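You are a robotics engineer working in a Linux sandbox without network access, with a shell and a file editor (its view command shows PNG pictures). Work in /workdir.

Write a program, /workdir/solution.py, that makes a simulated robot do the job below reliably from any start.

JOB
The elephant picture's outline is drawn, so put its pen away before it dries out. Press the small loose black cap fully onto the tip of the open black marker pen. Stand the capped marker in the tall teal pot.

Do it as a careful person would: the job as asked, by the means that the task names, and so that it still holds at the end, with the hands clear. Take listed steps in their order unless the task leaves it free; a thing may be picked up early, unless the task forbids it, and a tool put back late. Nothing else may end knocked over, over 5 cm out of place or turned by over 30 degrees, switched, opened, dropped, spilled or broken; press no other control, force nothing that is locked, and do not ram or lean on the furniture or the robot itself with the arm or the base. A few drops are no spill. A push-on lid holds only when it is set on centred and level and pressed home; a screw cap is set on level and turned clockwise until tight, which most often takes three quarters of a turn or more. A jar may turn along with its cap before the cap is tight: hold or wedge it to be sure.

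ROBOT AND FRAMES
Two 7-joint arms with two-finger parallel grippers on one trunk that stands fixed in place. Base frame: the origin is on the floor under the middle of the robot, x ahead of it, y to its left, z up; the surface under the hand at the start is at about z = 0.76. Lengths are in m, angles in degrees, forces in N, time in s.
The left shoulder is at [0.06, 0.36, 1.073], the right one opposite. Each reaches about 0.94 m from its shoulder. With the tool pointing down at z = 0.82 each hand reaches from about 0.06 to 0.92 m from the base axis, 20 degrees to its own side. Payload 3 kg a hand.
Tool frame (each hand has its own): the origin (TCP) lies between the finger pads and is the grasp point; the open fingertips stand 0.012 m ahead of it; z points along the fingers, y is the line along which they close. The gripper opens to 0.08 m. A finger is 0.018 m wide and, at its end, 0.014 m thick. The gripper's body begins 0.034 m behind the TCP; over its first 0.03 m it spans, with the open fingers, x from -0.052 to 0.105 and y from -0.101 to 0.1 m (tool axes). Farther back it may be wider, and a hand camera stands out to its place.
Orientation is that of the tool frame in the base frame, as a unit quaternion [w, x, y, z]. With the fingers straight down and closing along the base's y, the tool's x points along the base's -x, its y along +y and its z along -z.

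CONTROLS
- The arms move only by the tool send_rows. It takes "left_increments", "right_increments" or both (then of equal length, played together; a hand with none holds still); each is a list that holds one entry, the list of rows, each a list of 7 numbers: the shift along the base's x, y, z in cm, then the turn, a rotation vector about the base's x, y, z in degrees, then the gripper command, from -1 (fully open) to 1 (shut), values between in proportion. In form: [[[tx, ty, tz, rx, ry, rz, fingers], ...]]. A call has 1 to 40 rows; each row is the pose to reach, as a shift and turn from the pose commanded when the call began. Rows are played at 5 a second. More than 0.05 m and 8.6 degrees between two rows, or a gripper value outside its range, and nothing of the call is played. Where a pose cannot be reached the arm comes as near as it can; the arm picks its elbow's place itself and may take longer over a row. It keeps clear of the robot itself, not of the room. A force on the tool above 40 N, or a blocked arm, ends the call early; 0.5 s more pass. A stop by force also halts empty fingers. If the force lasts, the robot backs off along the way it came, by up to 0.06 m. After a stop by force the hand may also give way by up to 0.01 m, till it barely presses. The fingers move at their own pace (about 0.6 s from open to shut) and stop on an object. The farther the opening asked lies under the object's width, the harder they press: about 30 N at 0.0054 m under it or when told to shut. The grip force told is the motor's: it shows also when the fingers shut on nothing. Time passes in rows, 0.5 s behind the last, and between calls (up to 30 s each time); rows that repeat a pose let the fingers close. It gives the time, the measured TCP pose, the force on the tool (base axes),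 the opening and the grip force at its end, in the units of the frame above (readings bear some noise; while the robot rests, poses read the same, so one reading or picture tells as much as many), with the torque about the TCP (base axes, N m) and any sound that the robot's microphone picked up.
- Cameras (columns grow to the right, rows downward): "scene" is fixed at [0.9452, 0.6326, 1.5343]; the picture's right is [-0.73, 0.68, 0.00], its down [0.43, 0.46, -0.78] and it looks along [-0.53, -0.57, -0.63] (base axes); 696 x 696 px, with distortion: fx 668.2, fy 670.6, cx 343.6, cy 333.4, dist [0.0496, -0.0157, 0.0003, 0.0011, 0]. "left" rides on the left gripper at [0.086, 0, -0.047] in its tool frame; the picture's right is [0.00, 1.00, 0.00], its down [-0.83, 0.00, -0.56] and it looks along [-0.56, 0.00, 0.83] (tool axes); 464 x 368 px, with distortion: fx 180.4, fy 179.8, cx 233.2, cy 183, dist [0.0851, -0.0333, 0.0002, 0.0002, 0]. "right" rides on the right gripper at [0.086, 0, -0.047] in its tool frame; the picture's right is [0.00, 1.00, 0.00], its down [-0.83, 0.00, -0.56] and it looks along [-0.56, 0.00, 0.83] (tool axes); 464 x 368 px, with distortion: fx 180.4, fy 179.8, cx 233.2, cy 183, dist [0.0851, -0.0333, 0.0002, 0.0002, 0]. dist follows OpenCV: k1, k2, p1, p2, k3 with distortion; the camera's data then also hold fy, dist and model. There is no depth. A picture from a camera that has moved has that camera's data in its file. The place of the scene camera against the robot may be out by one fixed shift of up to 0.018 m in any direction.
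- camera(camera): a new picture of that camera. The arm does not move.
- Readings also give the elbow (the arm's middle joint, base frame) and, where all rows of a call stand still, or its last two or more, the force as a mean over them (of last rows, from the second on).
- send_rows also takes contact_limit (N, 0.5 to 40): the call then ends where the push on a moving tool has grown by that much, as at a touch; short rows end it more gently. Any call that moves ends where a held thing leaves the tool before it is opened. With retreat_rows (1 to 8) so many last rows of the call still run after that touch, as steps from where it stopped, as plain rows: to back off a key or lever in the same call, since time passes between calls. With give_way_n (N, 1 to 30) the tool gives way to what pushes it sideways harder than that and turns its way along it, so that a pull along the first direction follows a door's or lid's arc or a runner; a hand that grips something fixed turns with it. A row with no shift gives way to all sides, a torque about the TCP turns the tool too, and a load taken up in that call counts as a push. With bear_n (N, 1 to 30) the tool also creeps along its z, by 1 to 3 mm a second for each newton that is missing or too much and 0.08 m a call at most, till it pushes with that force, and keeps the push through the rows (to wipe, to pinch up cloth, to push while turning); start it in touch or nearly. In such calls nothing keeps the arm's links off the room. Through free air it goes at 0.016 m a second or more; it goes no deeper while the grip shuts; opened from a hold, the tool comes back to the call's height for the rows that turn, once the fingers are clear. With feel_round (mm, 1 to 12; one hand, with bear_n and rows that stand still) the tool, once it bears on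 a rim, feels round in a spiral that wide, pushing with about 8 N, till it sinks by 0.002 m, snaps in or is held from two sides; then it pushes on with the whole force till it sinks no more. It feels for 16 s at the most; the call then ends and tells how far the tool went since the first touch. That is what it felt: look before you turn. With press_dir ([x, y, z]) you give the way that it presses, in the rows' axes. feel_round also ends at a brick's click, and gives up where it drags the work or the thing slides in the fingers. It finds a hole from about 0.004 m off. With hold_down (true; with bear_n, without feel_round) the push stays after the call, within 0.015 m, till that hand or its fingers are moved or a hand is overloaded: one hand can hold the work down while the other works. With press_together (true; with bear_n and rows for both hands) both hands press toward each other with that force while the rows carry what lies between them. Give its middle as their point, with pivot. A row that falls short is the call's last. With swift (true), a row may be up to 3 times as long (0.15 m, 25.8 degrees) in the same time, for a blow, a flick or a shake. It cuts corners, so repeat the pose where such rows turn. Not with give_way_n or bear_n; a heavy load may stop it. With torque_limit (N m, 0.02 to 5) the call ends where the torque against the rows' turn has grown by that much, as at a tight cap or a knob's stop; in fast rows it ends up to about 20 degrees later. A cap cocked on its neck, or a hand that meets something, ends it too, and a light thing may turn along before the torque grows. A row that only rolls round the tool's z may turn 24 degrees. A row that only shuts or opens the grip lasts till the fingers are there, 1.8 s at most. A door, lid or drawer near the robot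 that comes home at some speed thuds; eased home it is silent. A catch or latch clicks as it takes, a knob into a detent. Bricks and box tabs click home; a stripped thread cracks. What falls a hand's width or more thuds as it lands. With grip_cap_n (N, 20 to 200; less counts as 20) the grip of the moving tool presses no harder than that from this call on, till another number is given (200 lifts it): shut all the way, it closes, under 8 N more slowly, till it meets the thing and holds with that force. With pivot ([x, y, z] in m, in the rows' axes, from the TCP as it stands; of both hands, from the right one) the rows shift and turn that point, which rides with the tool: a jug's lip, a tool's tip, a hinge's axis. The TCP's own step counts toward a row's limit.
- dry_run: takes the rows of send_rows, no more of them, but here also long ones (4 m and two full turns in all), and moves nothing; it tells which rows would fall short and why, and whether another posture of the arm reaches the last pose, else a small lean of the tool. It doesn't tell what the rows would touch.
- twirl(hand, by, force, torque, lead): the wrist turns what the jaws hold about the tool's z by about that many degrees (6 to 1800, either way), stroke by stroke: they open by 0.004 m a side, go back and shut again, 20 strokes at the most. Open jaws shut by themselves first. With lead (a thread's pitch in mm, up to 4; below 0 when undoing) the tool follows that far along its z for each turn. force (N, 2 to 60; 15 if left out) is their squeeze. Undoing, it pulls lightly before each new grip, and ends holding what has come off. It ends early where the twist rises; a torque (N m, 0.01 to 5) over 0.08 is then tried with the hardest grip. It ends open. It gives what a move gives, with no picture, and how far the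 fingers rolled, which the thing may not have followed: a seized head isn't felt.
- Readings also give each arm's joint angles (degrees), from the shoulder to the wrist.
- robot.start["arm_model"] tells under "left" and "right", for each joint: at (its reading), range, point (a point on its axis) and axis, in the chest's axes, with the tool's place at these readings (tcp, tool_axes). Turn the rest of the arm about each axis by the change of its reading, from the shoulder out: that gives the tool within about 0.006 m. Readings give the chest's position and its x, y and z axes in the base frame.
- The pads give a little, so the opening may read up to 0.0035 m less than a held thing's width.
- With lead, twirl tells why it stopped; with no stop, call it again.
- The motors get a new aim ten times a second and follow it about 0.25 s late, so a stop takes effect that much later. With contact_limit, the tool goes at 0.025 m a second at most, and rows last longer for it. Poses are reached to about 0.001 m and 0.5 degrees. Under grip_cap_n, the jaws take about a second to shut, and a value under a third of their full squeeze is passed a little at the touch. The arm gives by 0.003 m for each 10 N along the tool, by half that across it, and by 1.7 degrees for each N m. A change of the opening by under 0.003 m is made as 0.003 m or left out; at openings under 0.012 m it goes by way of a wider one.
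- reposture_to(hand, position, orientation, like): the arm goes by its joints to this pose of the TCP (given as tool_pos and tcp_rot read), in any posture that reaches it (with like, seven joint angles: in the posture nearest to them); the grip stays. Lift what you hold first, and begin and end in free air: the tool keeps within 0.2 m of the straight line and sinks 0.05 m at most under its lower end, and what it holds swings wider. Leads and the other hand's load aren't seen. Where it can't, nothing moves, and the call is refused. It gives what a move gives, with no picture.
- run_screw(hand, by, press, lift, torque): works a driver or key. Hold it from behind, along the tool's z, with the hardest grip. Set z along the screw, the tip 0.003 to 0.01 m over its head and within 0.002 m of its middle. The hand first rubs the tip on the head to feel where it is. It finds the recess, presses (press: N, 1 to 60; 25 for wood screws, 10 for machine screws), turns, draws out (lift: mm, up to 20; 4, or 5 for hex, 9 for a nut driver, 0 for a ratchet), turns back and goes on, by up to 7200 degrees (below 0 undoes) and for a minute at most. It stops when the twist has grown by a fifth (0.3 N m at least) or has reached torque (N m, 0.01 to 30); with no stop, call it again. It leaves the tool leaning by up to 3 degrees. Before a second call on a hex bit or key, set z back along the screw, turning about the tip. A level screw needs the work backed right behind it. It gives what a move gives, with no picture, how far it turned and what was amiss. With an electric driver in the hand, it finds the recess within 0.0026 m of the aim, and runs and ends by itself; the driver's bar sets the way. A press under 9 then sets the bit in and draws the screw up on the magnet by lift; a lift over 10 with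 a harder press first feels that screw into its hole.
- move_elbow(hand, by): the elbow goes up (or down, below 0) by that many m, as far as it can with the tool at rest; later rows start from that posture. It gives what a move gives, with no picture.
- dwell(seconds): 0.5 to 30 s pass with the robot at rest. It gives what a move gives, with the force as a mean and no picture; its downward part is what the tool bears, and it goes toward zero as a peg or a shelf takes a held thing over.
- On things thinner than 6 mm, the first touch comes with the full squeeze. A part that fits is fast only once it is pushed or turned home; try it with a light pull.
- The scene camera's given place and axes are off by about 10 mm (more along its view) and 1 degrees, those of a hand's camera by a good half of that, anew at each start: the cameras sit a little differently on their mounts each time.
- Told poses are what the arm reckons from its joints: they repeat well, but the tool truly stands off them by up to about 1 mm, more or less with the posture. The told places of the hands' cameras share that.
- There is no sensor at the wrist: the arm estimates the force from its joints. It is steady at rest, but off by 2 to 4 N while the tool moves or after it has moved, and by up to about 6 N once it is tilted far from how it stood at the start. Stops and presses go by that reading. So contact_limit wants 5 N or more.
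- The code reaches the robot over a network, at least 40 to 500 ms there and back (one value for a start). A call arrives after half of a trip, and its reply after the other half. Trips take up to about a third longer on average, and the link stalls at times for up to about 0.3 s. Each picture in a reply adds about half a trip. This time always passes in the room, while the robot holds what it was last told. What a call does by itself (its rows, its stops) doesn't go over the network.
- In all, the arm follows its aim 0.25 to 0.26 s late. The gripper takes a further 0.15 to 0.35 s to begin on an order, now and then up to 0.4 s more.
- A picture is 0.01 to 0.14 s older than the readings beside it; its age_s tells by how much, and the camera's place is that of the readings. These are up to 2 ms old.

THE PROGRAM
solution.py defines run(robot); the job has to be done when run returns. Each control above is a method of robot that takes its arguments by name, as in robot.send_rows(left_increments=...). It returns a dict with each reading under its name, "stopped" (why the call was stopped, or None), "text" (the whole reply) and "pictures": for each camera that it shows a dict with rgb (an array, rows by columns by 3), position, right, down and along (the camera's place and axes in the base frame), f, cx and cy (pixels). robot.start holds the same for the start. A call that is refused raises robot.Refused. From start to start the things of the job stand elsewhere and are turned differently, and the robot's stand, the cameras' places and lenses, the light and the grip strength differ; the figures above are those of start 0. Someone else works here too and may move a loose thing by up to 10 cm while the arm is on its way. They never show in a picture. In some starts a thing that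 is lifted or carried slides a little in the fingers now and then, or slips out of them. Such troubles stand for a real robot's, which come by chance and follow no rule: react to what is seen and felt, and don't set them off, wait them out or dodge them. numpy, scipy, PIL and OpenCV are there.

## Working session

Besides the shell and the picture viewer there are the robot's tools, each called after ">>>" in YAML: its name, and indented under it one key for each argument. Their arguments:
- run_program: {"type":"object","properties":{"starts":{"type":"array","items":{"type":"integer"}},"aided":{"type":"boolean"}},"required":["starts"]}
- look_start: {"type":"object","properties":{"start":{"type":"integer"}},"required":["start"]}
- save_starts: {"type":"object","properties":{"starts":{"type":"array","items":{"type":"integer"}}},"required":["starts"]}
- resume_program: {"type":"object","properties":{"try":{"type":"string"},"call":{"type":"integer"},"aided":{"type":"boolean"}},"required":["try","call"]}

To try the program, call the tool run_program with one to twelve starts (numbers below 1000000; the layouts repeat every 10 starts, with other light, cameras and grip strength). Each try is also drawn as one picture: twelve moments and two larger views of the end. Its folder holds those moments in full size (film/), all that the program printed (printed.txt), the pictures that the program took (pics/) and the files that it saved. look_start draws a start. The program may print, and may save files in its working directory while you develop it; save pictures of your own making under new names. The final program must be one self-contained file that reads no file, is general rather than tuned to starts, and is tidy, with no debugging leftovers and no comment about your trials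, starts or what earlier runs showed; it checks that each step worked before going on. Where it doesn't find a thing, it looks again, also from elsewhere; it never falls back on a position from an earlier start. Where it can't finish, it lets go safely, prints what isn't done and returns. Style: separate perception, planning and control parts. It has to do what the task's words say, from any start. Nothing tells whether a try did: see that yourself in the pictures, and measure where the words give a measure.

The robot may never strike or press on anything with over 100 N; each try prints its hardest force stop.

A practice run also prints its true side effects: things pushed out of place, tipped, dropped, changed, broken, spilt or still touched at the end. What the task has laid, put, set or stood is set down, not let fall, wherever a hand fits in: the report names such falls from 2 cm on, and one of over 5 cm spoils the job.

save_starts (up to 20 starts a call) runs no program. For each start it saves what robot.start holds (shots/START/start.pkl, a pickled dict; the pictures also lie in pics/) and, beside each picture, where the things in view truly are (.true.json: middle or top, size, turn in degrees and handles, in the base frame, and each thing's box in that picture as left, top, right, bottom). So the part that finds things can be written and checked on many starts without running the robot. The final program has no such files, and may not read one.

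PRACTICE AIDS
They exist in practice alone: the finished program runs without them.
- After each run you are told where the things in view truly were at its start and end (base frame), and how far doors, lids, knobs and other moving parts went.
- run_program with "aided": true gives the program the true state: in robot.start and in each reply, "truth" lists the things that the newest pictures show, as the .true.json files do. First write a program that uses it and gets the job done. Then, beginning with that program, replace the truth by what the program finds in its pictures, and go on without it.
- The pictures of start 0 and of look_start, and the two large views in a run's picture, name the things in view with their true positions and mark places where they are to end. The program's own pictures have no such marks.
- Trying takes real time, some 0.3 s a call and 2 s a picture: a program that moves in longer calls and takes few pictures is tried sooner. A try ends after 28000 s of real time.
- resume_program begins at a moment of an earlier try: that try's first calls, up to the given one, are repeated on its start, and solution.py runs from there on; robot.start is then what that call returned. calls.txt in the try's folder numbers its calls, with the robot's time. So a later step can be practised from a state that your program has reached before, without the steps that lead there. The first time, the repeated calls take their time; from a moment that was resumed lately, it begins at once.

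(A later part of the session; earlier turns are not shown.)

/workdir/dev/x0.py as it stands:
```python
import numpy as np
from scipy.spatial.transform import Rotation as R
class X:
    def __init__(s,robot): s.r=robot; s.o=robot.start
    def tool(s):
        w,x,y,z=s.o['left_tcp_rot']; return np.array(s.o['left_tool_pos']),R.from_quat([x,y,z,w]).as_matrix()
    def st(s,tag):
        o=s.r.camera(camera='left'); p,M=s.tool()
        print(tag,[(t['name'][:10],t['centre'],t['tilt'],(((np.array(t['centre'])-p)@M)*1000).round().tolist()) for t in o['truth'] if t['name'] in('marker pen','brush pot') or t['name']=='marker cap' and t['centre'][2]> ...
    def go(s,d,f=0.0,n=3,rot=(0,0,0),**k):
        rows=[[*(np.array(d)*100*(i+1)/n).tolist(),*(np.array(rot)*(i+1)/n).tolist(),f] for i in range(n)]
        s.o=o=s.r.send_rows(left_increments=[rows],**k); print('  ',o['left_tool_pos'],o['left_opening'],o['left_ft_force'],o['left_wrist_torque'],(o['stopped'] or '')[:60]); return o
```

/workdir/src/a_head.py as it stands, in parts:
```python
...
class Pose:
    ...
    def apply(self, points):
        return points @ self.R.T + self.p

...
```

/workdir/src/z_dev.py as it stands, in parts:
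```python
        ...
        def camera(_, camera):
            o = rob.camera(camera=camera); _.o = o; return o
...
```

View /tmp/m.png

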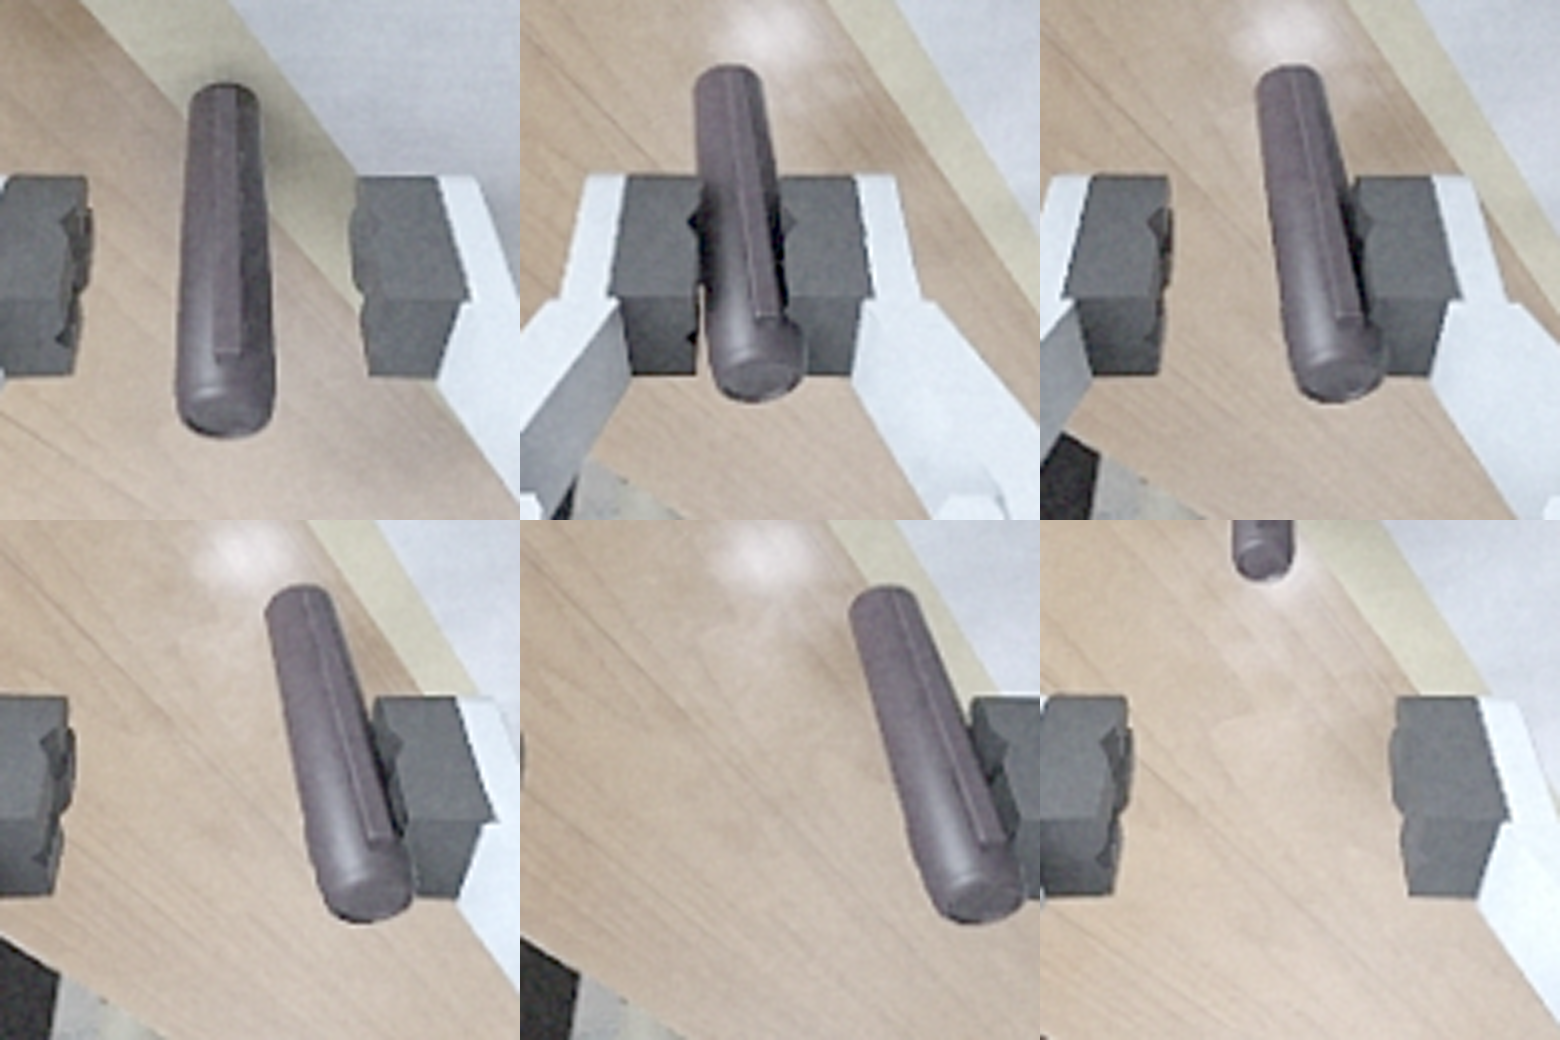

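```bash
cd /workdir && cat dev/x0.py > solution.py && cat >> solution.py <<'E'
def cap(x):
    o=x.r.camera(camera='left'); p,M=x.tool()
    c=[t for t in o['truth'] if t['name']=='marker cap' and np.linalg.norm(np.array(t['centre'])-p)<0.08]
    return (np.array(c[0]['centre']),c[0]['tilt'],((np.array(c[0]['centre'])-p)@M*1000).round(1)) if c else (None,99,None)
def F(g): return 1-g/0.04
def rows(x,fs,d=(0,0,0),**k):
    x.o=x.r.send_rows(left_increments=[[[*(np.array(d)*100).tolist(),0,0,0,f] for f in fs]],**k); return x.o['left_opening']
def run(robot):
    x=X(robot); print(cap(x),x.o['left_opening'],x.o['left_tool_pos'])
    print(rows(x,[1,1,1]),cap(x),x.o['left_grasp_force'])
    print(rows(x,[F(.036)]*3),cap(x))
E
grep -n "class X" -A12 dev/x0.py | head -3
```

```text
3:class X:
4-    def __init__(s,robot): s.r=robot; s.o=robot.start
5-    def tool(s):
```

>>> resume_program:
  try: "020_start125"
  call: 54
  aided: true

```text
start 125: the program ran to its end; ended at 101 s after 5 calls; force stops 0; side effects: black marker is still touched; picture: runs/025_start125/film.png
truly, at the start (base frame, m): marker pen middle [0.743, -0.08, 0.765], turned 75.0 degrees; brush pot middle [0.495, 0.188, 0.81], turned 116.0 degrees; blank board middle [0.68, 0.36, 0.762], turned -97.0 degrees; stick-on mirror middle [0.632, 0.118, 0.762], turned -90.0 degrees; stick-on mirror middle [0.659, 0.124, 0.762], turned -90.0 degrees; backing card middle [0.65, 0.1, 0.76], turned -78.0 degrees; stick-on mirror middle [0.641, 0.075, 0.762], turned -90.0 degrees; stick-on mirror middle [0.668, 0.081, 0.762], turned -90.0 degrees; marker cap middle [0.642, 0.484, 0.766], turned 85.0 degrees; blue marker pen middle [0.695, 0.48, 0.766], turned 85.0 degrees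; marker cap middle [0.632, 0.51, 0.766], turned 92.0 degrees; red marker pen middle [0.685, 0.512, 0.766], turned 92.0 degrees; flower picture middle [0.825, 0.145, 0.762], turned -84.0 degrees; marker cap middle [0.57, -0.039, 0.781], turned -90.0 degrees; flat paintbrush middle [0.668, -0.304, 0.767], turned 45.0 degrees
truly, at the end (base frame, m): marker pen middle [0.517, -0.35, 0.911], turned 90.0 degrees; brush pot middle [0.495, 0.188, 0.81], turned 116.0 degrees; marker cap middle [0.569, -0.039, 0.781], turned -99.0 degrees; stick-on mirror middle [0.641, 0.075, 0.762], turned -90.0 degrees; stick-on mirror middle [0.668, 0.081, 0.762], turned -90.0 degrees; backing card middle [0.65, 0.1, 0.76], turned -78.0 degrees; stick-on mirror middle [0.632, 0.118, 0.762], turned -90.0 degrees; tape roll middle [0.63, -0.387, 0.763], turned 96.0 degrees; stick-on mirror middle [0.659, 0.124, 0.762], turned -90.0 degrees; flat paintbrush middle [0.668, -0.304, 0.767], turned 45.0 degrees; paint jar middle [0.757, -0.127, 0.779], turned -118.0 degrees; eraser middle [0.62, -0.5, 0.766], turned -65.0 degrees; elephant picture middle [0.731, -0.221, 0.762], turned -107.0 degrees; paint jar lid middle [0.772, -0.177, 0.77], turned -90.0 degrees; pencil middle [0.734, -0.392, 0.763], turned -14.0 degrees; mixing cup middle [0.75, -0.445, 0.776], turned -90.0 degrees
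(array([ 0.57 , -0.039,  0.781]), 0, array([0.2, 0.3, 7.7])) 0.0357 [0.5696, -0.039, 0.7887]
0.011 (array([ 0.569, -0.039,  0.781]), 1, array([-0.3, -0.4,  7.6])) 21.0
0.036 (array([ 0.569, -0.039,  0.781]), 0, array([-0.3, -0.4,  7.7]))
```

```bash
cd /workdir && cat dev/x0.py > solution.py && cat >> dev/x0.py <<'E'
def cap(x):
    o=x.r.camera(camera='left'); p,M=x.tool()
    c=[t for t in o['truth'] if t['name']=='marker cap' and np.linalg.norm(np.array(t['centre'])-p)<0.08]
    return (np.array(c[0]['centre']),c[0]['tilt'],((np.array(c[0]['centre'])-p)@M*1000).round(1)) if c else (None,99,None)
def F(g): return 1-g/0.04
def rows(x,fs,d=(0,0,0),**k):
    x.o=x.r.send_rows(left_increments=[[[*(np.array(d)*100).tolist(),0,0,0,f] for f in fs]],**k); return x.o['left_opening']
E
cat dev/x0.py > solution.py && cat >> solution.py <<'E'
def run(robot):
    x=X(robot); print(cap(x),x.o['left_opening'],x.o['left_tool_pos'])
    for i in range(6):
        print(rows(x,[1],(0,0,0.015)),cap(x),x.o['left_grasp_force'])
    print(rows(x,[F(.036)]*3),cap(x))
E
```

```text
(no output)
```

>>> resume_program:
  try: "020_start125"
  call: 55
  aided: true

```text
start 125: the program ran to its end; ended at 110 s after 15 calls; force stops 0; side effects: black marker is still touched; picture: runs/026_start125/film.png
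truly, at the start (base frame, m): marker pen middle [0.743, -0.08, 0.765], turned 75.0 degrees; brush pot middle [0.495, 0.188, 0.81], turned 116.0 degrees; blank board middle [0.68, 0.36, 0.762], turned -97.0 degrees; stick-on mirror middle [0.632, 0.118, 0.762], turned -90.0 degrees; stick-on mirror middle [0.659, 0.124, 0.762], turned -90.0 degrees; backing card middle [0.65, 0.1, 0.76], turned -78.0 degrees; stick-on mirror middle [0.641, 0.075, 0.762], turned -90.0 degrees; stick-on mirror middle [0.668, 0.081, 0.762], turned -90.0 degrees; marker cap middle [0.642, 0.484, 0.766], turned 85.0 degrees; blue marker pen middle [0.695, 0.48, 0.766], turned 85.0 degrees; marker cap middle [0.632, 0.51, 0.766], turned 92.0 degrees; red marker pen middle [0.685, 0.512, 0.766], turned 92.0 degrees; flower picture middle [0.825, 0.145, 0.762], turned -84.0 degrees; marker cap middle [0.57, -0.039, 0.781], turned -90.0 degrees; flat paintbrush middle [0.668, -0.304, 0.767], turned 45.0 degrees
truly, at the end (base frame, m): marker pen middle [0.517, -0.35, 0.911], turned 90.0 degrees; brush pot middle [0.495, 0.188, 0.81], turned 116.0 degrees; marker cap middle [0.571, -0.038, 0.781], turned -96.0 degrees; stick-on mirror middle [0.641, 0.075, 0.762], turned -90.0 degrees; tape roll middle [0.63, -0.387, 0.763], turned 96.0 degrees; stick-on mirror middle [0.668, 0.081, 0.762], turned -90.0 degrees; backing card middle [0.65, 0.1, 0.76], turned -78.0 degrees; flat paintbrush middle [0.668, -0.304, 0.767], turned 45.0 degrees; stick-on mirror middle [0.632, 0.118, 0.762], turned -90.0 degrees; stick-on mirror middle [0.659, 0.124, 0.762], turned -90.0 degrees; eraser middle [0.62, -0.5, 0.766], turned -65.0 degrees; paint jar middle [0.757, -0.127, 0.779], turned -118.0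 degrees; pencil middle [0.734, -0.392, 0.763], turned -14.0 degrees; paint jar lid middle [0.772, -0.177, 0.77], turned -90.0 degrees; elephant picture middle [0.731, -0.221, 0.762], turned -107.0 degrees; mixing cup middle [0.75, -0.445, 0.776], turned -90.0 degrees
(array([ 0.57 , -0.038,  0.781]), 0, array([ 1.2, -0.1,  7.6])) 0.0113 [0.5695, -0.0391, 0.7886]
0.0113 (array([ 0.57 , -0.038,  0.796]), 0, array([ 1. , -0. ,  7.5])) 21.0
0.0113 (array([ 0.57 , -0.038,  0.811]), 0, array([1.1, 0.4, 7. ])) 20.8
0.0113 (array([ 0.57 , -0.038,  0.826]), 0, array([1.4, 0.6, 7. ])) 21.0
0.0113 (array([ 0.57 , -0.038,  0.841]), 0, array([0.7, 0.3, 7.8])) 20.4
0.0 (None, 99, None) 16.7
0.0 (None, 99, None) 16.3
0.036 (None, 99, None)
```

```bash
cd /workdir && cat >> dev/x0.py <<'E'
def tgo(x,d=(0,0,0),rot=(0,0,0),g=None,n=3,about=(0,0,0),**k):
    p,M=x.tool(); d=M@np.array(d)*1e-3; rot=M@np.array(rot,float); a=M@np.array(about)*1e-3
    g0=x.o['left_opening']; g=g0 if g is None else g
    rs=[]
    for i in range(n):
        t=(i+1)/n; sh=d*t+a-R.from_rotvec(rot*t,degrees=True).apply(a)
        rs.append([*(sh*100).tolist(),*(rot*t).tolist(),F(g)])
    x.o=o=x.r.send_rows(left_increments=[rs+rs[-1:]],**k)
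    c=cap(x); print(np.round(np.array(o['left_ft_force'])@M,1),np.round(np.array(o['left_wrist_torque'])@M,2),o['left_opening'],o['right_opening'],c[1:],(o['stopped'] or '')[:40],[l for l in o['text'].split('\n') if 'heard' in l])
E
cat dev/x0.py > solution.py && cat >> solution.py <<'E'
def run(robot):
    x=X(robot); print(cap(x))
    tgo(x,(0,-6,0),g=0.024)
    for i in range(8):
        tgo(x,(0,0,-4),g=0.024)
    x.st('end')
E
```

```text
(no output)
```

>>> resume_program:
  try: "020_start125"
  call: 72
  aided: true

```text
start 125: the program ran to its end; ended at 151 s after 20 calls; force stops 0; side effects: black marker is still touched; black marker/cap is still touched; picture: runs/027_start125/film.png
truly, at the start (base frame, m): marker pen middle [0.743, -0.08, 0.765], turned 75.0 degrees; brush pot middle [0.495, 0.188, 0.81], turned 116.0 degrees; blank board middle [0.68, 0.36, 0.762], turned -97.0 degrees; stick-on mirror middle [0.632, 0.118, 0.762], turned -90.0 degrees; stick-on mirror middle [0.659, 0.124, 0.762], turned -90.0 degrees; backing card middle [0.65, 0.1, 0.76], turned -78.0 degrees; stick-on mirror middle [0.641, 0.075, 0.762], turned -90.0 degrees; stick-on mirror middle [0.668, 0.081, 0.762], turned -90.0 degrees; marker cap middle [0.642, 0.484, 0.766], turned 85.0 degrees; blue marker pen middle [0.695, 0.48, 0.766], turned 85.0 degrees; marker cap middle [0.632, 0.51, 0.766], turned 92.0 degrees; red marker pen middle [0.685, 0.512, 0.766], turned 92.0 degrees; flower picture middle [0.825, 0.145, 0.762], turned -84.0 degrees; marker cap middle [0.57, -0.039, 0.781], turned -90.0 degrees; flat paintbrush middle [0.668, -0.304, 0.767], turned 45.0 degrees
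truly, at the end (base frame, m): marker pen middle [0.631, -0.193, 0.905], turned 33.0 degrees; brush pot middle [0.495, 0.188, 0.81], turned 116.0 degrees; marker cap middle [0.592, -0.15, 0.966], turned -117.0 degrees; elephant picture middle [0.731, -0.221, 0.762], turned -107.0 degrees; flat paintbrush middle [0.668, -0.304, 0.767], turned 45.0 degrees; paint jar lid middle [0.772, -0.177, 0.77], turned -90.0 degrees; paint jar middle [0.757, -0.127, 0.779], turned -118.0 degrees; tape roll middle [0.63, -0.387, 0.763], turned 96.0 degrees; pencil middle [0.734, -0.392, 0.763], turned -14.0 degrees; paint jar lid middle [0.879, -0.186, 0.795], turned -104.0 degrees; paint jar middle [0.879, -0.186, 0.779], turned -104.0 degrees; paint jar lid middle [0.888, -0.248, 0.795], turned -67.0 degrees; paint jar middle [0.888, -0.248, 0.779], turned -67.0 degrees; paint jar lid middle [0.897, -0.124, 0.795], turned -91.0 degrees; mixing cup middle [0.75, -0.445, 0.776], turned -90.0 degrees; paint jar lid middle [0.897, -0.31, 0.795], turned -80.0 degrees
(array([ 0.606, -0.166,  0.943]), 42, array([ 0.5, -0.1, 11.4]))
[-2.3  1.5 -3.2] [-0.26 -0.22 -0.21] 0.0241 0.0096 (41, array([ 0.8,  6.1, 11.2]))  []
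[-1.7  3.3  2.1] [-0.26 -0.32 -0.21] 0.0241 0.0096 (42, array([ 1.1,  6.6, 11. ]))  []
[-1.1  1.1 -1.3] [-0.2  -0.4  -0.17] 0.0238 0.0096 (41, array([ 1.1,  6.6, 10.9]))  ['heard: pop']
[-0.5  1.9 -1.3] [-0.09 -0.44 -0.16] 0.0238 0.0096 (41, array([ 0.9,  6.6, 11.3]))  []
[-1.2  0.9 -0.1] [-0.23 -0.36 -0.13] 0.0238 0.0096 (41, array([ 0.8,  7. , 11.3]))  []
[-0.7  0.3 -1.5] [-0.11 -0.3  -0.13] 0.0235 0.0096 (41, array([ 1.5,  6.5, 10.9]))  []
[ 0.5 -1.2 -2.9] [-0.21 -0.35 -0.21] 0.0235 0.0096 (41, array([ 0.7,  5.9, 11.4]))  []
[ 0.7 -0.6 -1.8] [-0.05 -0.39 -0.23] 0.0235 0.0096 (41, array([ 0.8,  6.3, 11.9]))  []
[ 0.8  0.1 -2. ] [-0.07 -0.46 -0.2 ] 0.0235 0.0096 (41, array([ 0.9,  6.6, 11.8]))  []
end [('marker pen', [0.631, -0.193, 0.905], 43, [-2.0, 7.0, 96.0]), ('brush pot', [0.495, 0.188, 0.81], 0, [170.0, -325.0, -87.0]), ('marker cap', [0.592, -0.15, 0.966], 41, [1.0, 7.0, 12.0])]
```

```bash
cd /workdir && cat dev/x0.py > solution.py && cat >> solution.py <<'E'
def run(robot):
    x=X(robot); print(cap(x))
    tgo(x,(0,-6,0),g=0.024)
    A=(0,6,0)
    print('pivot')
    for r in (15,15,-30,-15,-15,30): tgo(x,rot=(0,r,0),g=0.024,n=5,about=A)
    print('roll')
    for r in (20,20,-40,-20,-20,40): tgo(x,rot=(0,0,r),g=0.024,n=6,about=A)
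    print('peel')
    for r in (10,10,10,-30,-10,-10,20): tgo(x,rot=(r,0,0),g=0.024,n=5,about=A)
    x.st('end')
E
```

```text
(no output)
```

>>> resume_program:
  try: "020_start125"
  call: 72
  aided: true

```text
start 125: the program ran to its end; ended at 184 s after 42 calls; force stops 0; side effects: black marker is still touched; black marker/cap is still touched; picture: runs/028_start125/film.png
truly, at the start (base frame, m): marker pen middle [0.743, -0.08, 0.765], turned 75.0 degrees; brush pot middle [0.495, 0.188, 0.81], turned 116.0 degrees; blank board middle [0.68, 0.36, 0.762], turned -97.0 degrees; stick-on mirror middle [0.632, 0.118, 0.762], turned -90.0 degrees; stick-on mirror middle [0.659, 0.124, 0.762], turned -90.0 degrees; backing card middle [0.65, 0.1, 0.76], turned -78.0 degrees; stick-on mirror middle [0.641, 0.075, 0.762], turned -90.0 degrees; stick-on mirror middle [0.668, 0.081, 0.762], turned -90.0 degrees; marker cap middle [0.642, 0.484, 0.766], turned 85.0 degrees; blue marker pen middle [0.695, 0.48, 0.766], turned 85.0 degrees; marker cap middle [0.632, 0.51, 0.766], turned 92.0 degrees; red marker pen middle [0.685, 0.512, 0.766], turned 92.0 degrees; flower picture middle [0.825, 0.145, 0.762], turned -84.0 degrees; marker cap middle [0.57, -0.039, 0.781], turned -90.0 degrees; flat paintbrush middle [0.668, -0.304, 0.767], turned 45.0 degrees
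truly, at the end (base frame, m): marker pen middle [0.628, -0.188, 0.901], turned 33.0 degrees; brush pot middle [0.495, 0.188, 0.81], turned 116.0 degrees; marker cap middle [0.607, -0.164, 0.943], turned -116.0 degrees; elephant picture middle [0.731, -0.221, 0.762], turned -107.0 degrees; flat paintbrush middle [0.668, -0.304, 0.767], turned 45.0 degrees; paint jar lid middle [0.772, -0.177, 0.77], turned -90.0 degrees; paint jar middle [0.757, -0.127, 0.779], turned -118.0 degrees; tape roll middle [0.63, -0.387, 0.763], turned 96.0 degrees; pencil middle [0.734, -0.392, 0.763], turned -14.0 degrees; paint jar lid middle [0.879, -0.186, 0.795], turned -104.0 degrees; paint jar middle [0.879, -0.186, 0.779], turned -104.0 degrees; paint jar lid middle [0.888, -0.248, 0.795], turned -67.0 degrees; paint jar middle [0.888, -0.248, 0.779], turned -67.0 degrees; paint jar lid middle [0.897, -0.124, 0.795], turned -91.0 degrees; mixing cup middle [0.75, -0.445, 0.776], turned -90.0 degrees; paint jar lid middle [0.897, -0.31, 0.795], turned -80.0 degrees
(array([ 0.606, -0.166,  0.943]), 42, array([ 0.5, -0.1, 11.4]))
[-2.3  1.5 -3.2] [-0.26 -0.22 -0.21] 0.0241 0.0096 (41, array([ 0.8,  6.1, 11.2]))  []
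pivot
[-13.8  -0.   -0.1] [-0.3  -1.93 -0.25] 0.0238 0.0116 (43, array([ 0.9,  6.4, 11.3]))  []
[-26.   -0.9   0.3] [-0.21 -3.2  -0.25] 0.0235 0.0157 (46, array([ 0.3,  6.4, 11.5]))  []
[-3.2  0.  -3.5] [-0.19 -0.32 -0.31] 0.0238 0.0096 (42, array([ 1. ,  6.7, 11.3]))  []
[9.7 1.6 4.7] [-0.08  1.24 -0.23] 0.0238 0.0116 (43, array([ 1.1,  6.5, 11.1]))  []
[27.4 -1.2  7.8] [-0.21  2.65 -0.38] 0.0235 0.0154 (46, array([ 1.3,  6.7, 11.2]))  []
[-3.8  0.4 -0.8] [-0.28 -0.35 -0.14] 0.0238 0.0096 (42, array([ 1.5,  6.4, 11.6]))  []
roll
[-3.6 -1.2 -1.6] [-0.25 -0.46 -0.24] 0.0238 0.0096 (42, array([ 1.1,  6.3, 11.6]))  []
[-3.   2.  -2.7] [-0.07 -0.52 -0.31] 0.0238 0.0093 (42, array([ 1.1,  6.3, 11.3]))  []
[-1.4 -2.4 -0.7] [-0.21 -0.17 -0.23] 0.0232 0.0 (39, array([-0. ,  5.9, 11.2])) stopped in row 7 (right hand): the held  []
[ 0.3 -2.1 -2.1] [-0.07 -0.29 -0.23] 0.0232 0.0 (39, array([ 1.1,  5.7, 11.6]))  []
[ 0.  -4.2 -3.2] [-0.   -0.12 -0.23] 0.0232 0.0 (39, array([ 0.4,  5. , 11.2]))  []
[ 1.2 -0.4 -1. ] [ 0.12 -0.29 -0.25] 0.0232 0.0 (39, array([ 1.2,  5.3, 11.3]))  []
peel
[-1.1 -1.1 -0.3] [-0.23 -0.18 -0.15] 0.0235 0.0 (31, array([ 0.2,  6. , 11.6]))  []
[  0.1  -3.7 -11.7] [-1.32 -0.51  0.02] 0.0235 0.0 (23, array([ 0.8,  6.3, 11.8]))  []
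[ -2.1  -9.2 -22.2] [-2.24 -0.58  0.17] 0.0235 0.0 (15, array([ 1.2,  6.4, 11.8]))  []
[-0.2 -3.4 -0.9] [-0.2  -0.35 -0.03] 0.0232 0.0 (39, array([ 1.3,  5.6, 11.4]))  []
[-2.9 -3.8 -2.4] [-0.03 -0.16 -0.3 ] 0.0232 0.0 (40, array([ 1.1,  2.7, 10. ]))  []
[ 0.3 -3.1 -1.2] [ 0.02 -0.34 -0.38] 0.0229 0.0 (40, array([0.7, 0.3, 9. ]))  []
[-0.7 -1.9 -1.6] [-0.15 -0.04 -0.28] 0.0235 0.0 (38, array([ 1.2,  5.3, 11.1]))  []
end [('marker pen', [0.628, -0.188, 0.901], 38, [-0.0, 1.0, 64.0]), ('brush pot', [0.495, 0.188, 0.81], 0, [168.0, -329.0, -111.0]), ('marker cap', [0.607, -0.164, 0.943], 38, [1.0, 5.0, 11.0])]
```

```bash
cd /workdir && cat dev/x0.py > solution.py && cat >> solution.py <<'E'
def run(robot):
    x=X(robot); print(cap(x))
    tgo(x,(0,-6,0),g=0.024)
    tgo(x,(0,-8,0),g=0.04)
    A=(0,19,-9)
    print('peel')
    for r in (-10,-10,-10,-10,-10): tgo(x,rot=(r,0,0),g=0.04,n=5,about=A,contact_limit=12)
    tgo(x,(0,6,0),g=0.04,contact_limit=12)
    tgo(x,(0,6,0),g=0.04,contact_limit=12)
    x.st('end')
E
```

```text
(no output)
```

>>> resume_program:
  try: "020_start125"
  call: 72
  aided: true

```text
start 125: the program ran to its end; ended at 151 s after 20 calls; force stops 0; side effects: black marker is still touched; picture: runs/029_start125/film.png
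truly, at the start (base frame, m): marker pen middle [0.743, -0.08, 0.765], turned 75.0 degrees; brush pot middle [0.495, 0.188, 0.81], turned 116.0 degrees; blank board middle [0.68, 0.36, 0.762], turned -97.0 degrees; stick-on mirror middle [0.632, 0.118, 0.762], turned -90.0 degrees; stick-on mirror middle [0.659, 0.124, 0.762], turned -90.0 degrees; backing card middle [0.65, 0.1, 0.76], turned -78.0 degrees; stick-on mirror middle [0.641, 0.075, 0.762], turned -90.0 degrees; stick-on mirror middle [0.668, 0.081, 0.762], turned -90.0 degrees; marker cap middle [0.642, 0.484, 0.766], turned 85.0 degrees; blue marker pen middle [0.695, 0.48, 0.766], turned 85.0 degrees; marker cap middle [0.632, 0.51, 0.766], turned 92.0 degrees; red marker pen middle [0.685, 0.512, 0.766], turned 92.0 degrees; flower picture middle [0.825, 0.145, 0.762], turned -84.0 degrees; marker cap middle [0.57, -0.039, 0.781], turned -90.0 degrees; flat paintbrush middle [0.668, -0.304, 0.767], turned 45.0 degrees
truly, at the end (base frame, m): marker pen middle [0.632, -0.195, 0.907], turned 33.0 degrees; brush pot middle [0.495, 0.188, 0.81], turned 116.0 degrees; marker cap middle [0.611, -0.171, 0.949], turned -116.0 degrees; elephant picture middle [0.731, -0.221, 0.762], turned -107.0 degrees; flat paintbrush middle [0.668, -0.304, 0.767], turned 45.0 degrees; paint jar lid middle [0.772, -0.177, 0.77], turned -90.0 degrees; paint jar middle [0.757, -0.127, 0.779], turned -118.0 degrees; tape roll middle [0.63, -0.387, 0.763], turned 96.0 degrees; pencil middle [0.734, -0.392, 0.763], turned -14.0 degrees; paint jar lid middle [0.879, -0.186, 0.795], turned -104.0 degrees; paint jar middle [0.879, -0.186, 0.779], turned -104.0 degrees; paint jar lid middle [0.888, -0.248, 0.795], turned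 -67.0 degrees; paint jar middle [0.888, -0.248, 0.779], turned -67.0 degrees; paint jar lid middle [0.897, -0.124, 0.795], turned -91.0 degrees; mixing cup middle [0.75, -0.445, 0.776], turned -90.0 degrees; paint jar lid middle [0.897, -0.31, 0.795], turned -80.0 degrees
(array([ 0.606, -0.166,  0.943]), 42, array([ 0.5, -0.1, 11.4]))
[-2.   0.8 -1.7] [-0.22 -0.29 -0.17] 0.0238 0.0096 (41, array([ 0.6,  5.9, 11.4]))  []
[-1.8  1.9 -3. ] [-0.26 -0.4  -0.31] 0.0403 0.0096 (41, array([ 0.7, 14.4, 11.3]))  []
peel
[-2.7 -2.9 -4. ] [ 0.01 -0.51 -0.22] 0.0397 0.0096 (45, array([ 1. , 12.5, 11. ]))  []
[-3.8 -4.5 -4.5] [ 0.1  -0.35 -0.41] 0.0391 0.0096 (45, array([ 0.9, 10.2,  9.5]))  []
[-4.  -5.4 -5. ] [-0.05 -0.22 -0.47] 0.0389 0.0096 (44, array([ 0.9, 10.6,  9.7]))  []
[-3.7 -5.  -4.9] [-0.11 -0.23 -0.49] 0.0391 0.0096 (43, array([1.1, 9.4, 9.5]))  []
[-4.2 -3.8 -5.5] [-0.13 -0.28 -0.55] 0.0394 0.0096 (43, array([0.8, 9.4, 8.6]))  []
[-2.1 -4.7 -2.2] [-0.17 -0.41 -0.56] 0.0391 0.0096 (39, array([1.3, 8.4, 8. ]))  []
[-2.1 -7.1  1. ] [-0.25 -0.4  -0.48] 0.0386 0.0096 (36, array([1.3, 7. , 7.2]))  []
end [('marker pen', [0.633, -0.193, 0.91], 36, [0.0, -16.0, 55.0]), ('brush pot', [0.495, 0.188, 0.81], 0, [169.0, -281.0, -220.0]), ('marker cap', [0.612, -0.17, 0.953], 36, [1.0, 7.0, 7.0])]
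```

```bash
cd /workdir && cat runs/020_start124/dev.txt | cut -c1-250 | grep -v "   pot 0\.[0-2]" | sed -n 1,200p
```

```text
/workdir/runs/020_start124
[0.0] > survey
   pot 0.34 [316.  20.]
   pot 0.46 [320.  30.]
[1.6] < survey (([0.3, 0. , 0.9]), {'pen': ([[ 696.1, -175.7,764.6]]), 'cap': ([[ 523.3, -135.8,781. ], [ 715.2, -191.8,780.9], [ 690. ,377.3,765.2]]), 'capped marker': ([], dtype=float64)}, [([-0.4,0.5, 10.3]), ([ 1.1, -1. ,4.8])])
[1.6] > inspect pen [ 696.1 -175.7  764.6]
[15.3] < inspect pen [ 693.  -179.7  764.5] ax [-55.3  15.1   0.3]
[15.3] > hover
[19.0] < hover ('right', 'pen [ 692.8 -179.9  764.3] ax [-55.3  14.9   0.2]', 'yaw', 165)
[19.0] > pick right
   call 24.9 ['right'] dict_keys(['contact_limit']) stopped in row 7 (right hand): the force on the tool changed by as much as was asked; the  [] [array([ 689.6, -179.2,  771.5])]
[28.9] < pick [('pen [-3.1  0.   8.3] ax [57.3 -0.  -0.1]', 0.0094)]
   call 35.9 ['right'] dict_keys(['contact_limit']) stopped in row 6 (right hand): the force on the tool changed by as much as was asked; the  [] [array([ 636.9, -100.9,  774.4])]
[39.1] > inspect pen [ 640.  -100.   764.8]
[42.7] < inspect pen [640.8 -99.2 764.5] ax [-52.2 -23.6   0.3]
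[42.7] > hover
[46.3] < hover ('right', 'pen [641.3 -99.8 764.2] ax [-52.1 -23.9   0.3]', 'yaw', -155)
[46.3] > pick right
   call 52.1 ['right'] dict_keys(['contact_limit']) stopped in row 7 (right hand): the force on the tool changed by as much as was asked; the  [] [array([660.8, -90.5, 771.6])]
[56.1] < pick [('pen [21.7 -0.   8.6] ax [57.3  0.  -0. ]', 0.0094)]
[56.1] > inspect cap [ 523.3 -135.8  781. ]
[69.5] < inspect cap [ 521.  -139.5  780.3] ax [  0.3   0.  -57.3]
[69.5] > hover
[74.3] < hover ('left', 'cap [ 520.7 -139.5  780.7] ax [ -0.   -0.1 -57.3]', 'yaw', 75)
[74.3] > pick left
   call 81.7 ['left'] dict_keys([]) stopped in row 4 (left hand): the held thing left the tool; the commanded pose is now the  [] [array([ 520.2, -139. ,  864.2])]
[81.7] ! pick: the cap slipped out of the fingers
   NOTE the cap slipped out of the fingers
[81.7] > inspect cap [ 520.2 -139.   854.3]
[90.5] < inspect cap [ 520.2 -139.2  780.6] ax [  0.2   0.  -57.3]
[90.5] > hover
[95.3] < hover ('left', 'cap [ 520.2 -139.2  780.5] ax [ -0.   -0.1 -57.3]', 'yaw', 75)
[95.3] > pick left
   call 103.1 ['left'] dict_keys([]) stopped in row 4 (left hand): the held thing left the tool; the commanded pose is now the  [] [array([ 520.2, -139.1,  880. ])]
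[103.1] ! pick: the cap slipped out of the fingers
   NOTE the cap slipped out of the fingers
[103.1] > inspect cap [ 520.2 -139.   870.1]
[111.5] < inspect cap [ 536.6 -155.8  765.4] ax [ 23.3 -52.3  -0.1]
[111.5] > hover
[118.4] < hover ('left', 'cap [ 536.8 -156.2  765.1] ax [-23.6  52.2   0. ]', 'yaw', 114)
[118.4] > pick left
   call 124.0 ['left'] dict_keys(['contact_limit']) stopped in row 7 (left hand): the force on the tool changed by as much as was asked; the c [] [array([ 536.7, -156.2,  771.6])]
[128.0] < pick [('cap [0.1 0.  7.9] ax [57.3 -0.  -0.1]', 0.0117), ('pen [21.7 -0.   8.6] ax [57.3  0.  -0. ]', 0.0091)]
   call 129.8 ['left'] dict_keys([]) stopped in row 4 (left hand): the held thing left the tool; the commanded pose is now the  ['heard: thud'] [array([ 589.4, -126.4,  879.9])]
   NOTE the cap slipped out of the fingers
[129.8] > inspect cap [ 589.3 -126.3  872. ]
[138.8] < inspect cap [ 530.5 -171.6  765.7] ax [ 39.3 -41.7  -0. ]
[138.8] > hover
   call 151.1 ['left'] dict_keys([]) stopped in row 11 (right hand): the force on the tool passed its limit at 44 N (the readin [] [array([ 507.1, -179.1,  880.5])]
[151.1] ! hover: the left hand did not get where it should (stopped in row 11 (right hand): the force on the tool passed its limit at 44 N (the readings are from after the stop) (hand on the other arm); the commanded pose is now the measured one)
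   NOTE the left hand did not get where it should (stopped in row 11 (right hand): the force on the tool passed its limit at 44 N (the readings are from after the stop) (hand on the other arm); the commanded pose is now the measured one)
[151.1] > inspect cap [ 530.5 -171.6  765.7]
   call 153.4 ['left'] dict_keys([])  ['left hand out of reach, approached as far as the arm can: row 2 (row 2: the arm would meet the other arm; shor'] [array([ 505.6, -179.7,  900.1])]
[162.2] < inspect cap [ 529.9 -172.4  765.1] ax [ 39.3 -41.7  -0.1]
[162.2] > hover
[173.4] < hover ('left', 'cap [ 530.1 -173.5  765.4] ax [-39.6  41.4   0. ]', 'yaw', -46)
[173.4] > pick left
   call 179.3 ['left'] dict_keys(['contact_limit']) stopped in row 7 (left hand): the force on the tool changed by as much as was asked; the c [] [array([ 530.5, -173.8,  771.6])]
[183.3] < pick [('cap [-0.4  0.   7.4] ax [-57.3  -0.    0.3]', 0.0125), ('pen [21.7 -0.   8.6] ax [57.3  0.  -0. ]', 0.0091)]
   call 189.7 ['left'] dict_keys(['contact_limit']) stopped in row 6 (left hand): the force on the tool changed by as much as was asked; the c [] [array([ 559.9, -120.1,  773.8])]
[192.9] > inspect cap [ 560.  -120.   765.3]
[205.0] < inspect cap [ 559.6 -118.1  765.6] ax [ 40.9 -40.1  -0.1]
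[205.0] > hover
[220.9] < hover ('left', 'cap [ 559.9 -118.4  765.1] ax [-41.1  39.9   0.1]', 'yaw', 136)
[220.9] > pick left
   call 227.0 ['left'] dict_keys(['contact_limit']) stopped in row 7 (left hand): the force on the tool changed by as much as was asked; the c [] [array([ 566.5, -124.6,  771.7])]
[231.2] < pick [('cap [ 9.1 -0.   7.7] ax [57.3  0.   0.1]', 0.0127), ('pen [21.7 -0.   8.6] ax [57.3  0.  -0. ]', 0.0091)]
[231.2] > meet
[241.1] ! meet: the right hand did not get where it should (out of reach)
   NOTE the right hand did not get where it should (out of reach)
[241.1] > meet
[248.6] > gauge
   fit_held pen [21.7 -0.   8.6] ax [57.3  0.  -0. ] -> pen [20.9 -0.   9.9] ax [57.3 -0.8  0.7] 0.83
   fit_held cap [ 9.1 -0.   7.7] ax [57.3  0.   0.1] -> cap [ 8.5  0.9 10.1] ax [57.3  0.8  0.1] 0.86
[253.2] < gauge ['cap [ 8.5  0.9 10.1] ax [57.3  0.8  0.1]', 'pen [20.9 -0.   9.9] ax [57.3 -0.8  0.7]']
[253.2] > slide_on
   call 257.3 ['left'] dict_keys(['contact_limit']) stopped in row 12 (left hand): the force on the tool changed by as much as was asked; the  [] [array([620.4,  52.3, 964.9])]
   call 261.2 ['left'] dict_keys(['bear_n', 'feel_round', 'press_dir']) stopped in row 10 (left hand): it sank and bears again, or is held from two sides; the com ['heard: snap'] [array([628.8,  43. , 950.6])]
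[261.2] < slide_on None depth 32.6 F -1.3 0.2 grip 38.0 37.2
[261.2] > press
[261.2] < press None depth 32.6 F -1.3 0.2 grip 38.0 37.2
[261.2] > relax
[262.2] < relax None depth 32.3 F -7.6 7.0 grip 38.2 37.7
[266.5] > hand_over
[266.5] > meet
   fit_held capped marker [20.9 -0.   9.9] ax [57.3 -0.8  0.7] -> capped marker [18.6 -0.2 11. ] ax [57.2 -0.5  3. ] 0.86
[285.3] > pass_on
[289.6] > stand_in_pot
[289.6] > measure_marker
   fit_held capped marker [ 0.  0. 62.] ax [ -0.   -0.  -57.3] -> capped marker [ 4.1  0.9 49.9] ax [ -1.3   0.2 -57.3] 0.94
[297.5] < measure_marker capped marker [ 4.4  0.9 61.9] ax [ -1.3   0.2 -57.3]
[297.5] > locate_pot
   pot 0.87 [320.  22.]
[299.9] < locate_pot [320.  22. 860.]
   pot 0.84 [318.  24.]
   pot 0.85 [318.  26.]
   call 309.6 ['left'] dict_keys(['contact_limit']) stopped in row 16 (left hand): the force on the tool changed by as much as was asked; the  [] [array([316.6,  22.2, 890.5])]
[313.8] > check_marker
   pot 0.86 [318.  26.]
   pot 0.87 [318.  24.]
   in_pot 2 True
[318.0] < check_marker True
```

```bash
cd /workdir && grep -n " 2[34][0-9]\.[0-9] s" runs/020_start124/calls.txt; ls runs/020_start124 runs/020_start124/film; cat > solution.py <<'E'
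def run(robot):
    print(robot.start['text'][:2500])
E
```

```text
161:161 231.2 s send_rows
162:162 231.2 s camera
163:163 232.3 s send_rows
164:164 237.3 s send_rows
165:165 239.7 s send_rows
166:166 241.1 s send_rows
167:167 241.9 s send_rows
168:168 244.6 s send_rows
169:169 245.8 s send_rows
170:170 248.6 s send_rows
runs/020_start124:
calls.txt
dev.txt
film
film.png
log.pkl
pics
printed.txt
solution.py

runs/020_start124/film:
00_0s.png
01_23s.png
02_45s.png
03_64s.png
04_80s.png
05_101s.png
06_122s.png
07_156s.png
08_190s.png
09_224s.png
10_279s.png
11_324s.png
```

>>> resume_program:
  try: "020_start124"
  call: 165

```text
start 124: the program ran to its end; ended at 240 s after 0 calls; force stops 1, the hardest at 44 N; side effects: black marker is still touched; black marker/cap is still touched; picture: runs/030_start124/film.png
truly, at the start (base frame, m): marker pen middle [0.693, -0.18, 0.765], turned 75.0 degrees; brush pot middle [0.318, 0.023, 0.81], turned 59.0 degrees; stick-on mirror middle [0.582, 0.018, 0.762], turned -90.0 degrees; stick-on mirror middle [0.609, 0.024, 0.762], turned -90.0 degrees; blank board middle [0.63, 0.26, 0.762], turned -97.0 degrees; backing card middle [0.6, 0.0, 0.76], turned -78.0 degrees; stick-on mirror middle [0.591, -0.025, 0.762], turned -90.0 degrees; stick-on mirror middle [0.618, -0.019, 0.762], turned -90.0 degrees; marker cap middle [0.592, 0.384, 0.766], turned 85.0 degrees; flower picture middle [0.775, 0.045, 0.762], turned -84.0 degrees; blue marker pen middle [0.645, 0.38, 0.766], turned 85.0 degrees; marker cap middle [0.52, -0.139, 0.781], turned -90.0 degrees; marker cap middle [0.582, 0.41, 0.766], turned 92.0 degrees; red marker pen middle [0.635, 0.412, 0.766], turned 92.0 degrees
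truly, at the end (base frame, m): marker pen middle [0.622, -0.078, 0.917], turned 29.0 degrees; brush pot middle [0.318, 0.023, 0.81], turned 59.0 degrees; marker cap middle [0.528, -0.002, 1.046], turned -10.0 degrees; stick-on mirror middle [0.618, -0.019, 0.762], turned -90.0 degrees; stick-on mirror middle [0.591, -0.025, 0.762], turned -90.0 degrees; backing card middle [0.6, 0.0, 0.76], turned -78.0 degrees; stick-on mirror middle [0.609, 0.024, 0.762], turned -90.0 degrees; stick-on mirror middle [0.582, 0.018, 0.762], turned -90.0 degrees; paint jar middle [0.707, -0.227, 0.779], turned -118.0 degrees; paint jar lid middle [0.829, -0.1, 0.795], turned -115.0 degrees; paint jar middle [0.829, -0.1, 0.779], turned -115.0 degrees; paint jar lid middle [0.838, -0.162, 0.795], turned -78.0 degrees; flower picture middle [0.775, 0.045, 0.762], turned -84.0 degrees; paint jar lid middle [0.722, -0.277, 0.77], turned -90.0 degrees; paint jar middle [0.838, -0.162, 0.779], turned -78.0 degrees; elephant picture middle [0.681, -0.321, 0.762], turned -107.0 degrees
t: 239.7
left_tool_pos: [0.5306, 0.0099, 1.0517]
left_tcp_rot: [0.479, 0.706, 0.031, -0.52]
left_ft_force: [-0.8, -1.1, -2.5]
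left_wrist_torque: [0.21, 0.3, 0.07]
left_opening: 0.0125
left_grasp_force: 37.8
left_joint angles: [-2.9, 35.4, 22.9, 96.7, 61.8, 103.9, -170.2]
left_elbow: [0.306, 0.34, 1.287]
right_tool_pos: [0.6342, -0.0948, 0.9037]
right_tcp_rot: [-0.419, 0.388, 0.809, 0.143]
right_ft_force: [-0.8, -1.6, 2.1]
right_wrist_torque: [-0.23, -0.43, -0.32]
right_opening: 0.0091
right_grasp_force: 37.6
right_joint angles: [1.1, 44.9, 15.1, 83.2, 32.6, 85.3, 53.5]
right_elbow: [0.3391, -0.333, 1.24]
right joints allow a turn about the tool's z of: [70.0, -300.0]
chest position: [-0.0002, 0.0001, 1.0731]
chest axes: [[1.0, 0.0, 0.0002], [0.0, 1.0, 0.0], [-0.0002, 0.0, 1.0]]
stops so far: 1, the hardest at 44 N
```

>>> resume_program:
  try: "020_start124"
  call: 166

```text
start 124: the program ran to its end; ended at 241 s after 0 calls; force stops 0; side effects: black marker is still touched; black marker/cap is still touched; picture: runs/031_start124/film.png
truly, at the start (base frame, m): marker pen middle [0.693, -0.18, 0.765], turned 75.0 degrees; brush pot middle [0.318, 0.023, 0.81], turned 59.0 degrees; stick-on mirror middle [0.582, 0.018, 0.762], turned -90.0 degrees; stick-on mirror middle [0.609, 0.024, 0.762], turned -90.0 degrees; blank board middle [0.63, 0.26, 0.762], turned -97.0 degrees; backing card middle [0.6, 0.0, 0.76], turned -78.0 degrees; stick-on mirror middle [0.591, -0.025, 0.762], turned -90.0 degrees; stick-on mirror middle [0.618, -0.019, 0.762], turned -90.0 degrees; marker cap middle [0.592, 0.384, 0.766], turned 85.0 degrees; flower picture middle [0.775, 0.045, 0.762], turned -84.0 degrees; blue marker pen middle [0.645, 0.38, 0.766], turned 85.0 degrees; marker cap middle [0.52, -0.139, 0.781], turned -90.0 degrees; marker cap middle [0.582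, 0.41, 0.766], turned 92.0 degrees; red marker pen middle [0.635, 0.412, 0.766], turned 92.0 degrees
truly, at the end (base frame, m): marker pen middle [0.621, -0.078, 0.915], turned 30.0 degrees; brush pot middle [0.318, 0.023, 0.81], turned 59.0 degrees; marker cap middle [0.528, -0.002, 1.045], turned -10.0 degrees; stick-on mirror middle [0.618, -0.019, 0.762], turned -90.0 degrees; stick-on mirror middle [0.591, -0.025, 0.762], turned -90.0 degrees; backing card middle [0.6, 0.0, 0.76], turned -78.0 degrees; stick-on mirror middle [0.609, 0.024, 0.762], turned -90.0 degrees; stick-on mirror middle [0.582, 0.018, 0.762], turned -90.0 degrees; paint jar middle [0.707, -0.227, 0.779], turned -118.0 degrees; paint jar lid middle [0.838, -0.162, 0.795], turned -78.0 degrees; flower picture middle [0.775, 0.045, 0.762], turned -84.0 degrees; paint jar lid middle [0.722, -0.277, 0.77], turned -90.0 degrees; paint jar middle [0.838, -0.162, 0.779], turned -78.0 degrees; elephant picture middle [0.681, -0.321, 0.762], turned -107.0 degrees; paint jar lid middle [0.847, -0.224, 0.795], turned -91.0 degrees; paint jar middle [0.847, -0.224, 0.779], turned -91.0 degrees
t: 241.1
left_tool_pos: [0.5309, 0.0099, 1.0515]
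left_tcp_rot: [0.479, 0.706, 0.031, -0.52]
left_ft_force: [-0.6, -1.6, -2.9]
left_mean force: [-0.63, -1.59, -2.74]
left_wrist_torque: [0.2, 0.34, 0.02]
left_opening: 0.0125
left_grasp_force: 37.9
left_joint angles: [-2.9, 35.4, 22.9, 96.7, 61.8, 103.9, -170.2]
left_elbow: [0.3059, 0.3399, 1.2872]
right_tool_pos: [0.6343, -0.0952, 0.9032]
right_tcp_rot: [-0.418, 0.387, 0.809, 0.142]
right_ft_force: [-0.7, -1.3, 2.5]
right_mean force: [-0.72, -1.34, 2.54]
right_wrist_torque: [-0.26, -0.46, -0.28]
right_opening: 0.0091
right_grasp_force: 37.7
right_joint angles: [1.1, 44.8, 15.1, 83.4, 32.6, 85.1, 53.4]
right_elbow: [0.3391, -0.3329, 1.2408]
right joints allow a turn about the tool's z of: [70.0, -300.0]
chest position: [-0.0, 0.0001, 1.0731]
chest axes: [[1.0, 0.0, 0.0], [0.0, 1.0, 0.0], [0.0, 0.0, 1.0]]
stops so far: 1, the hardest at 44 N
```

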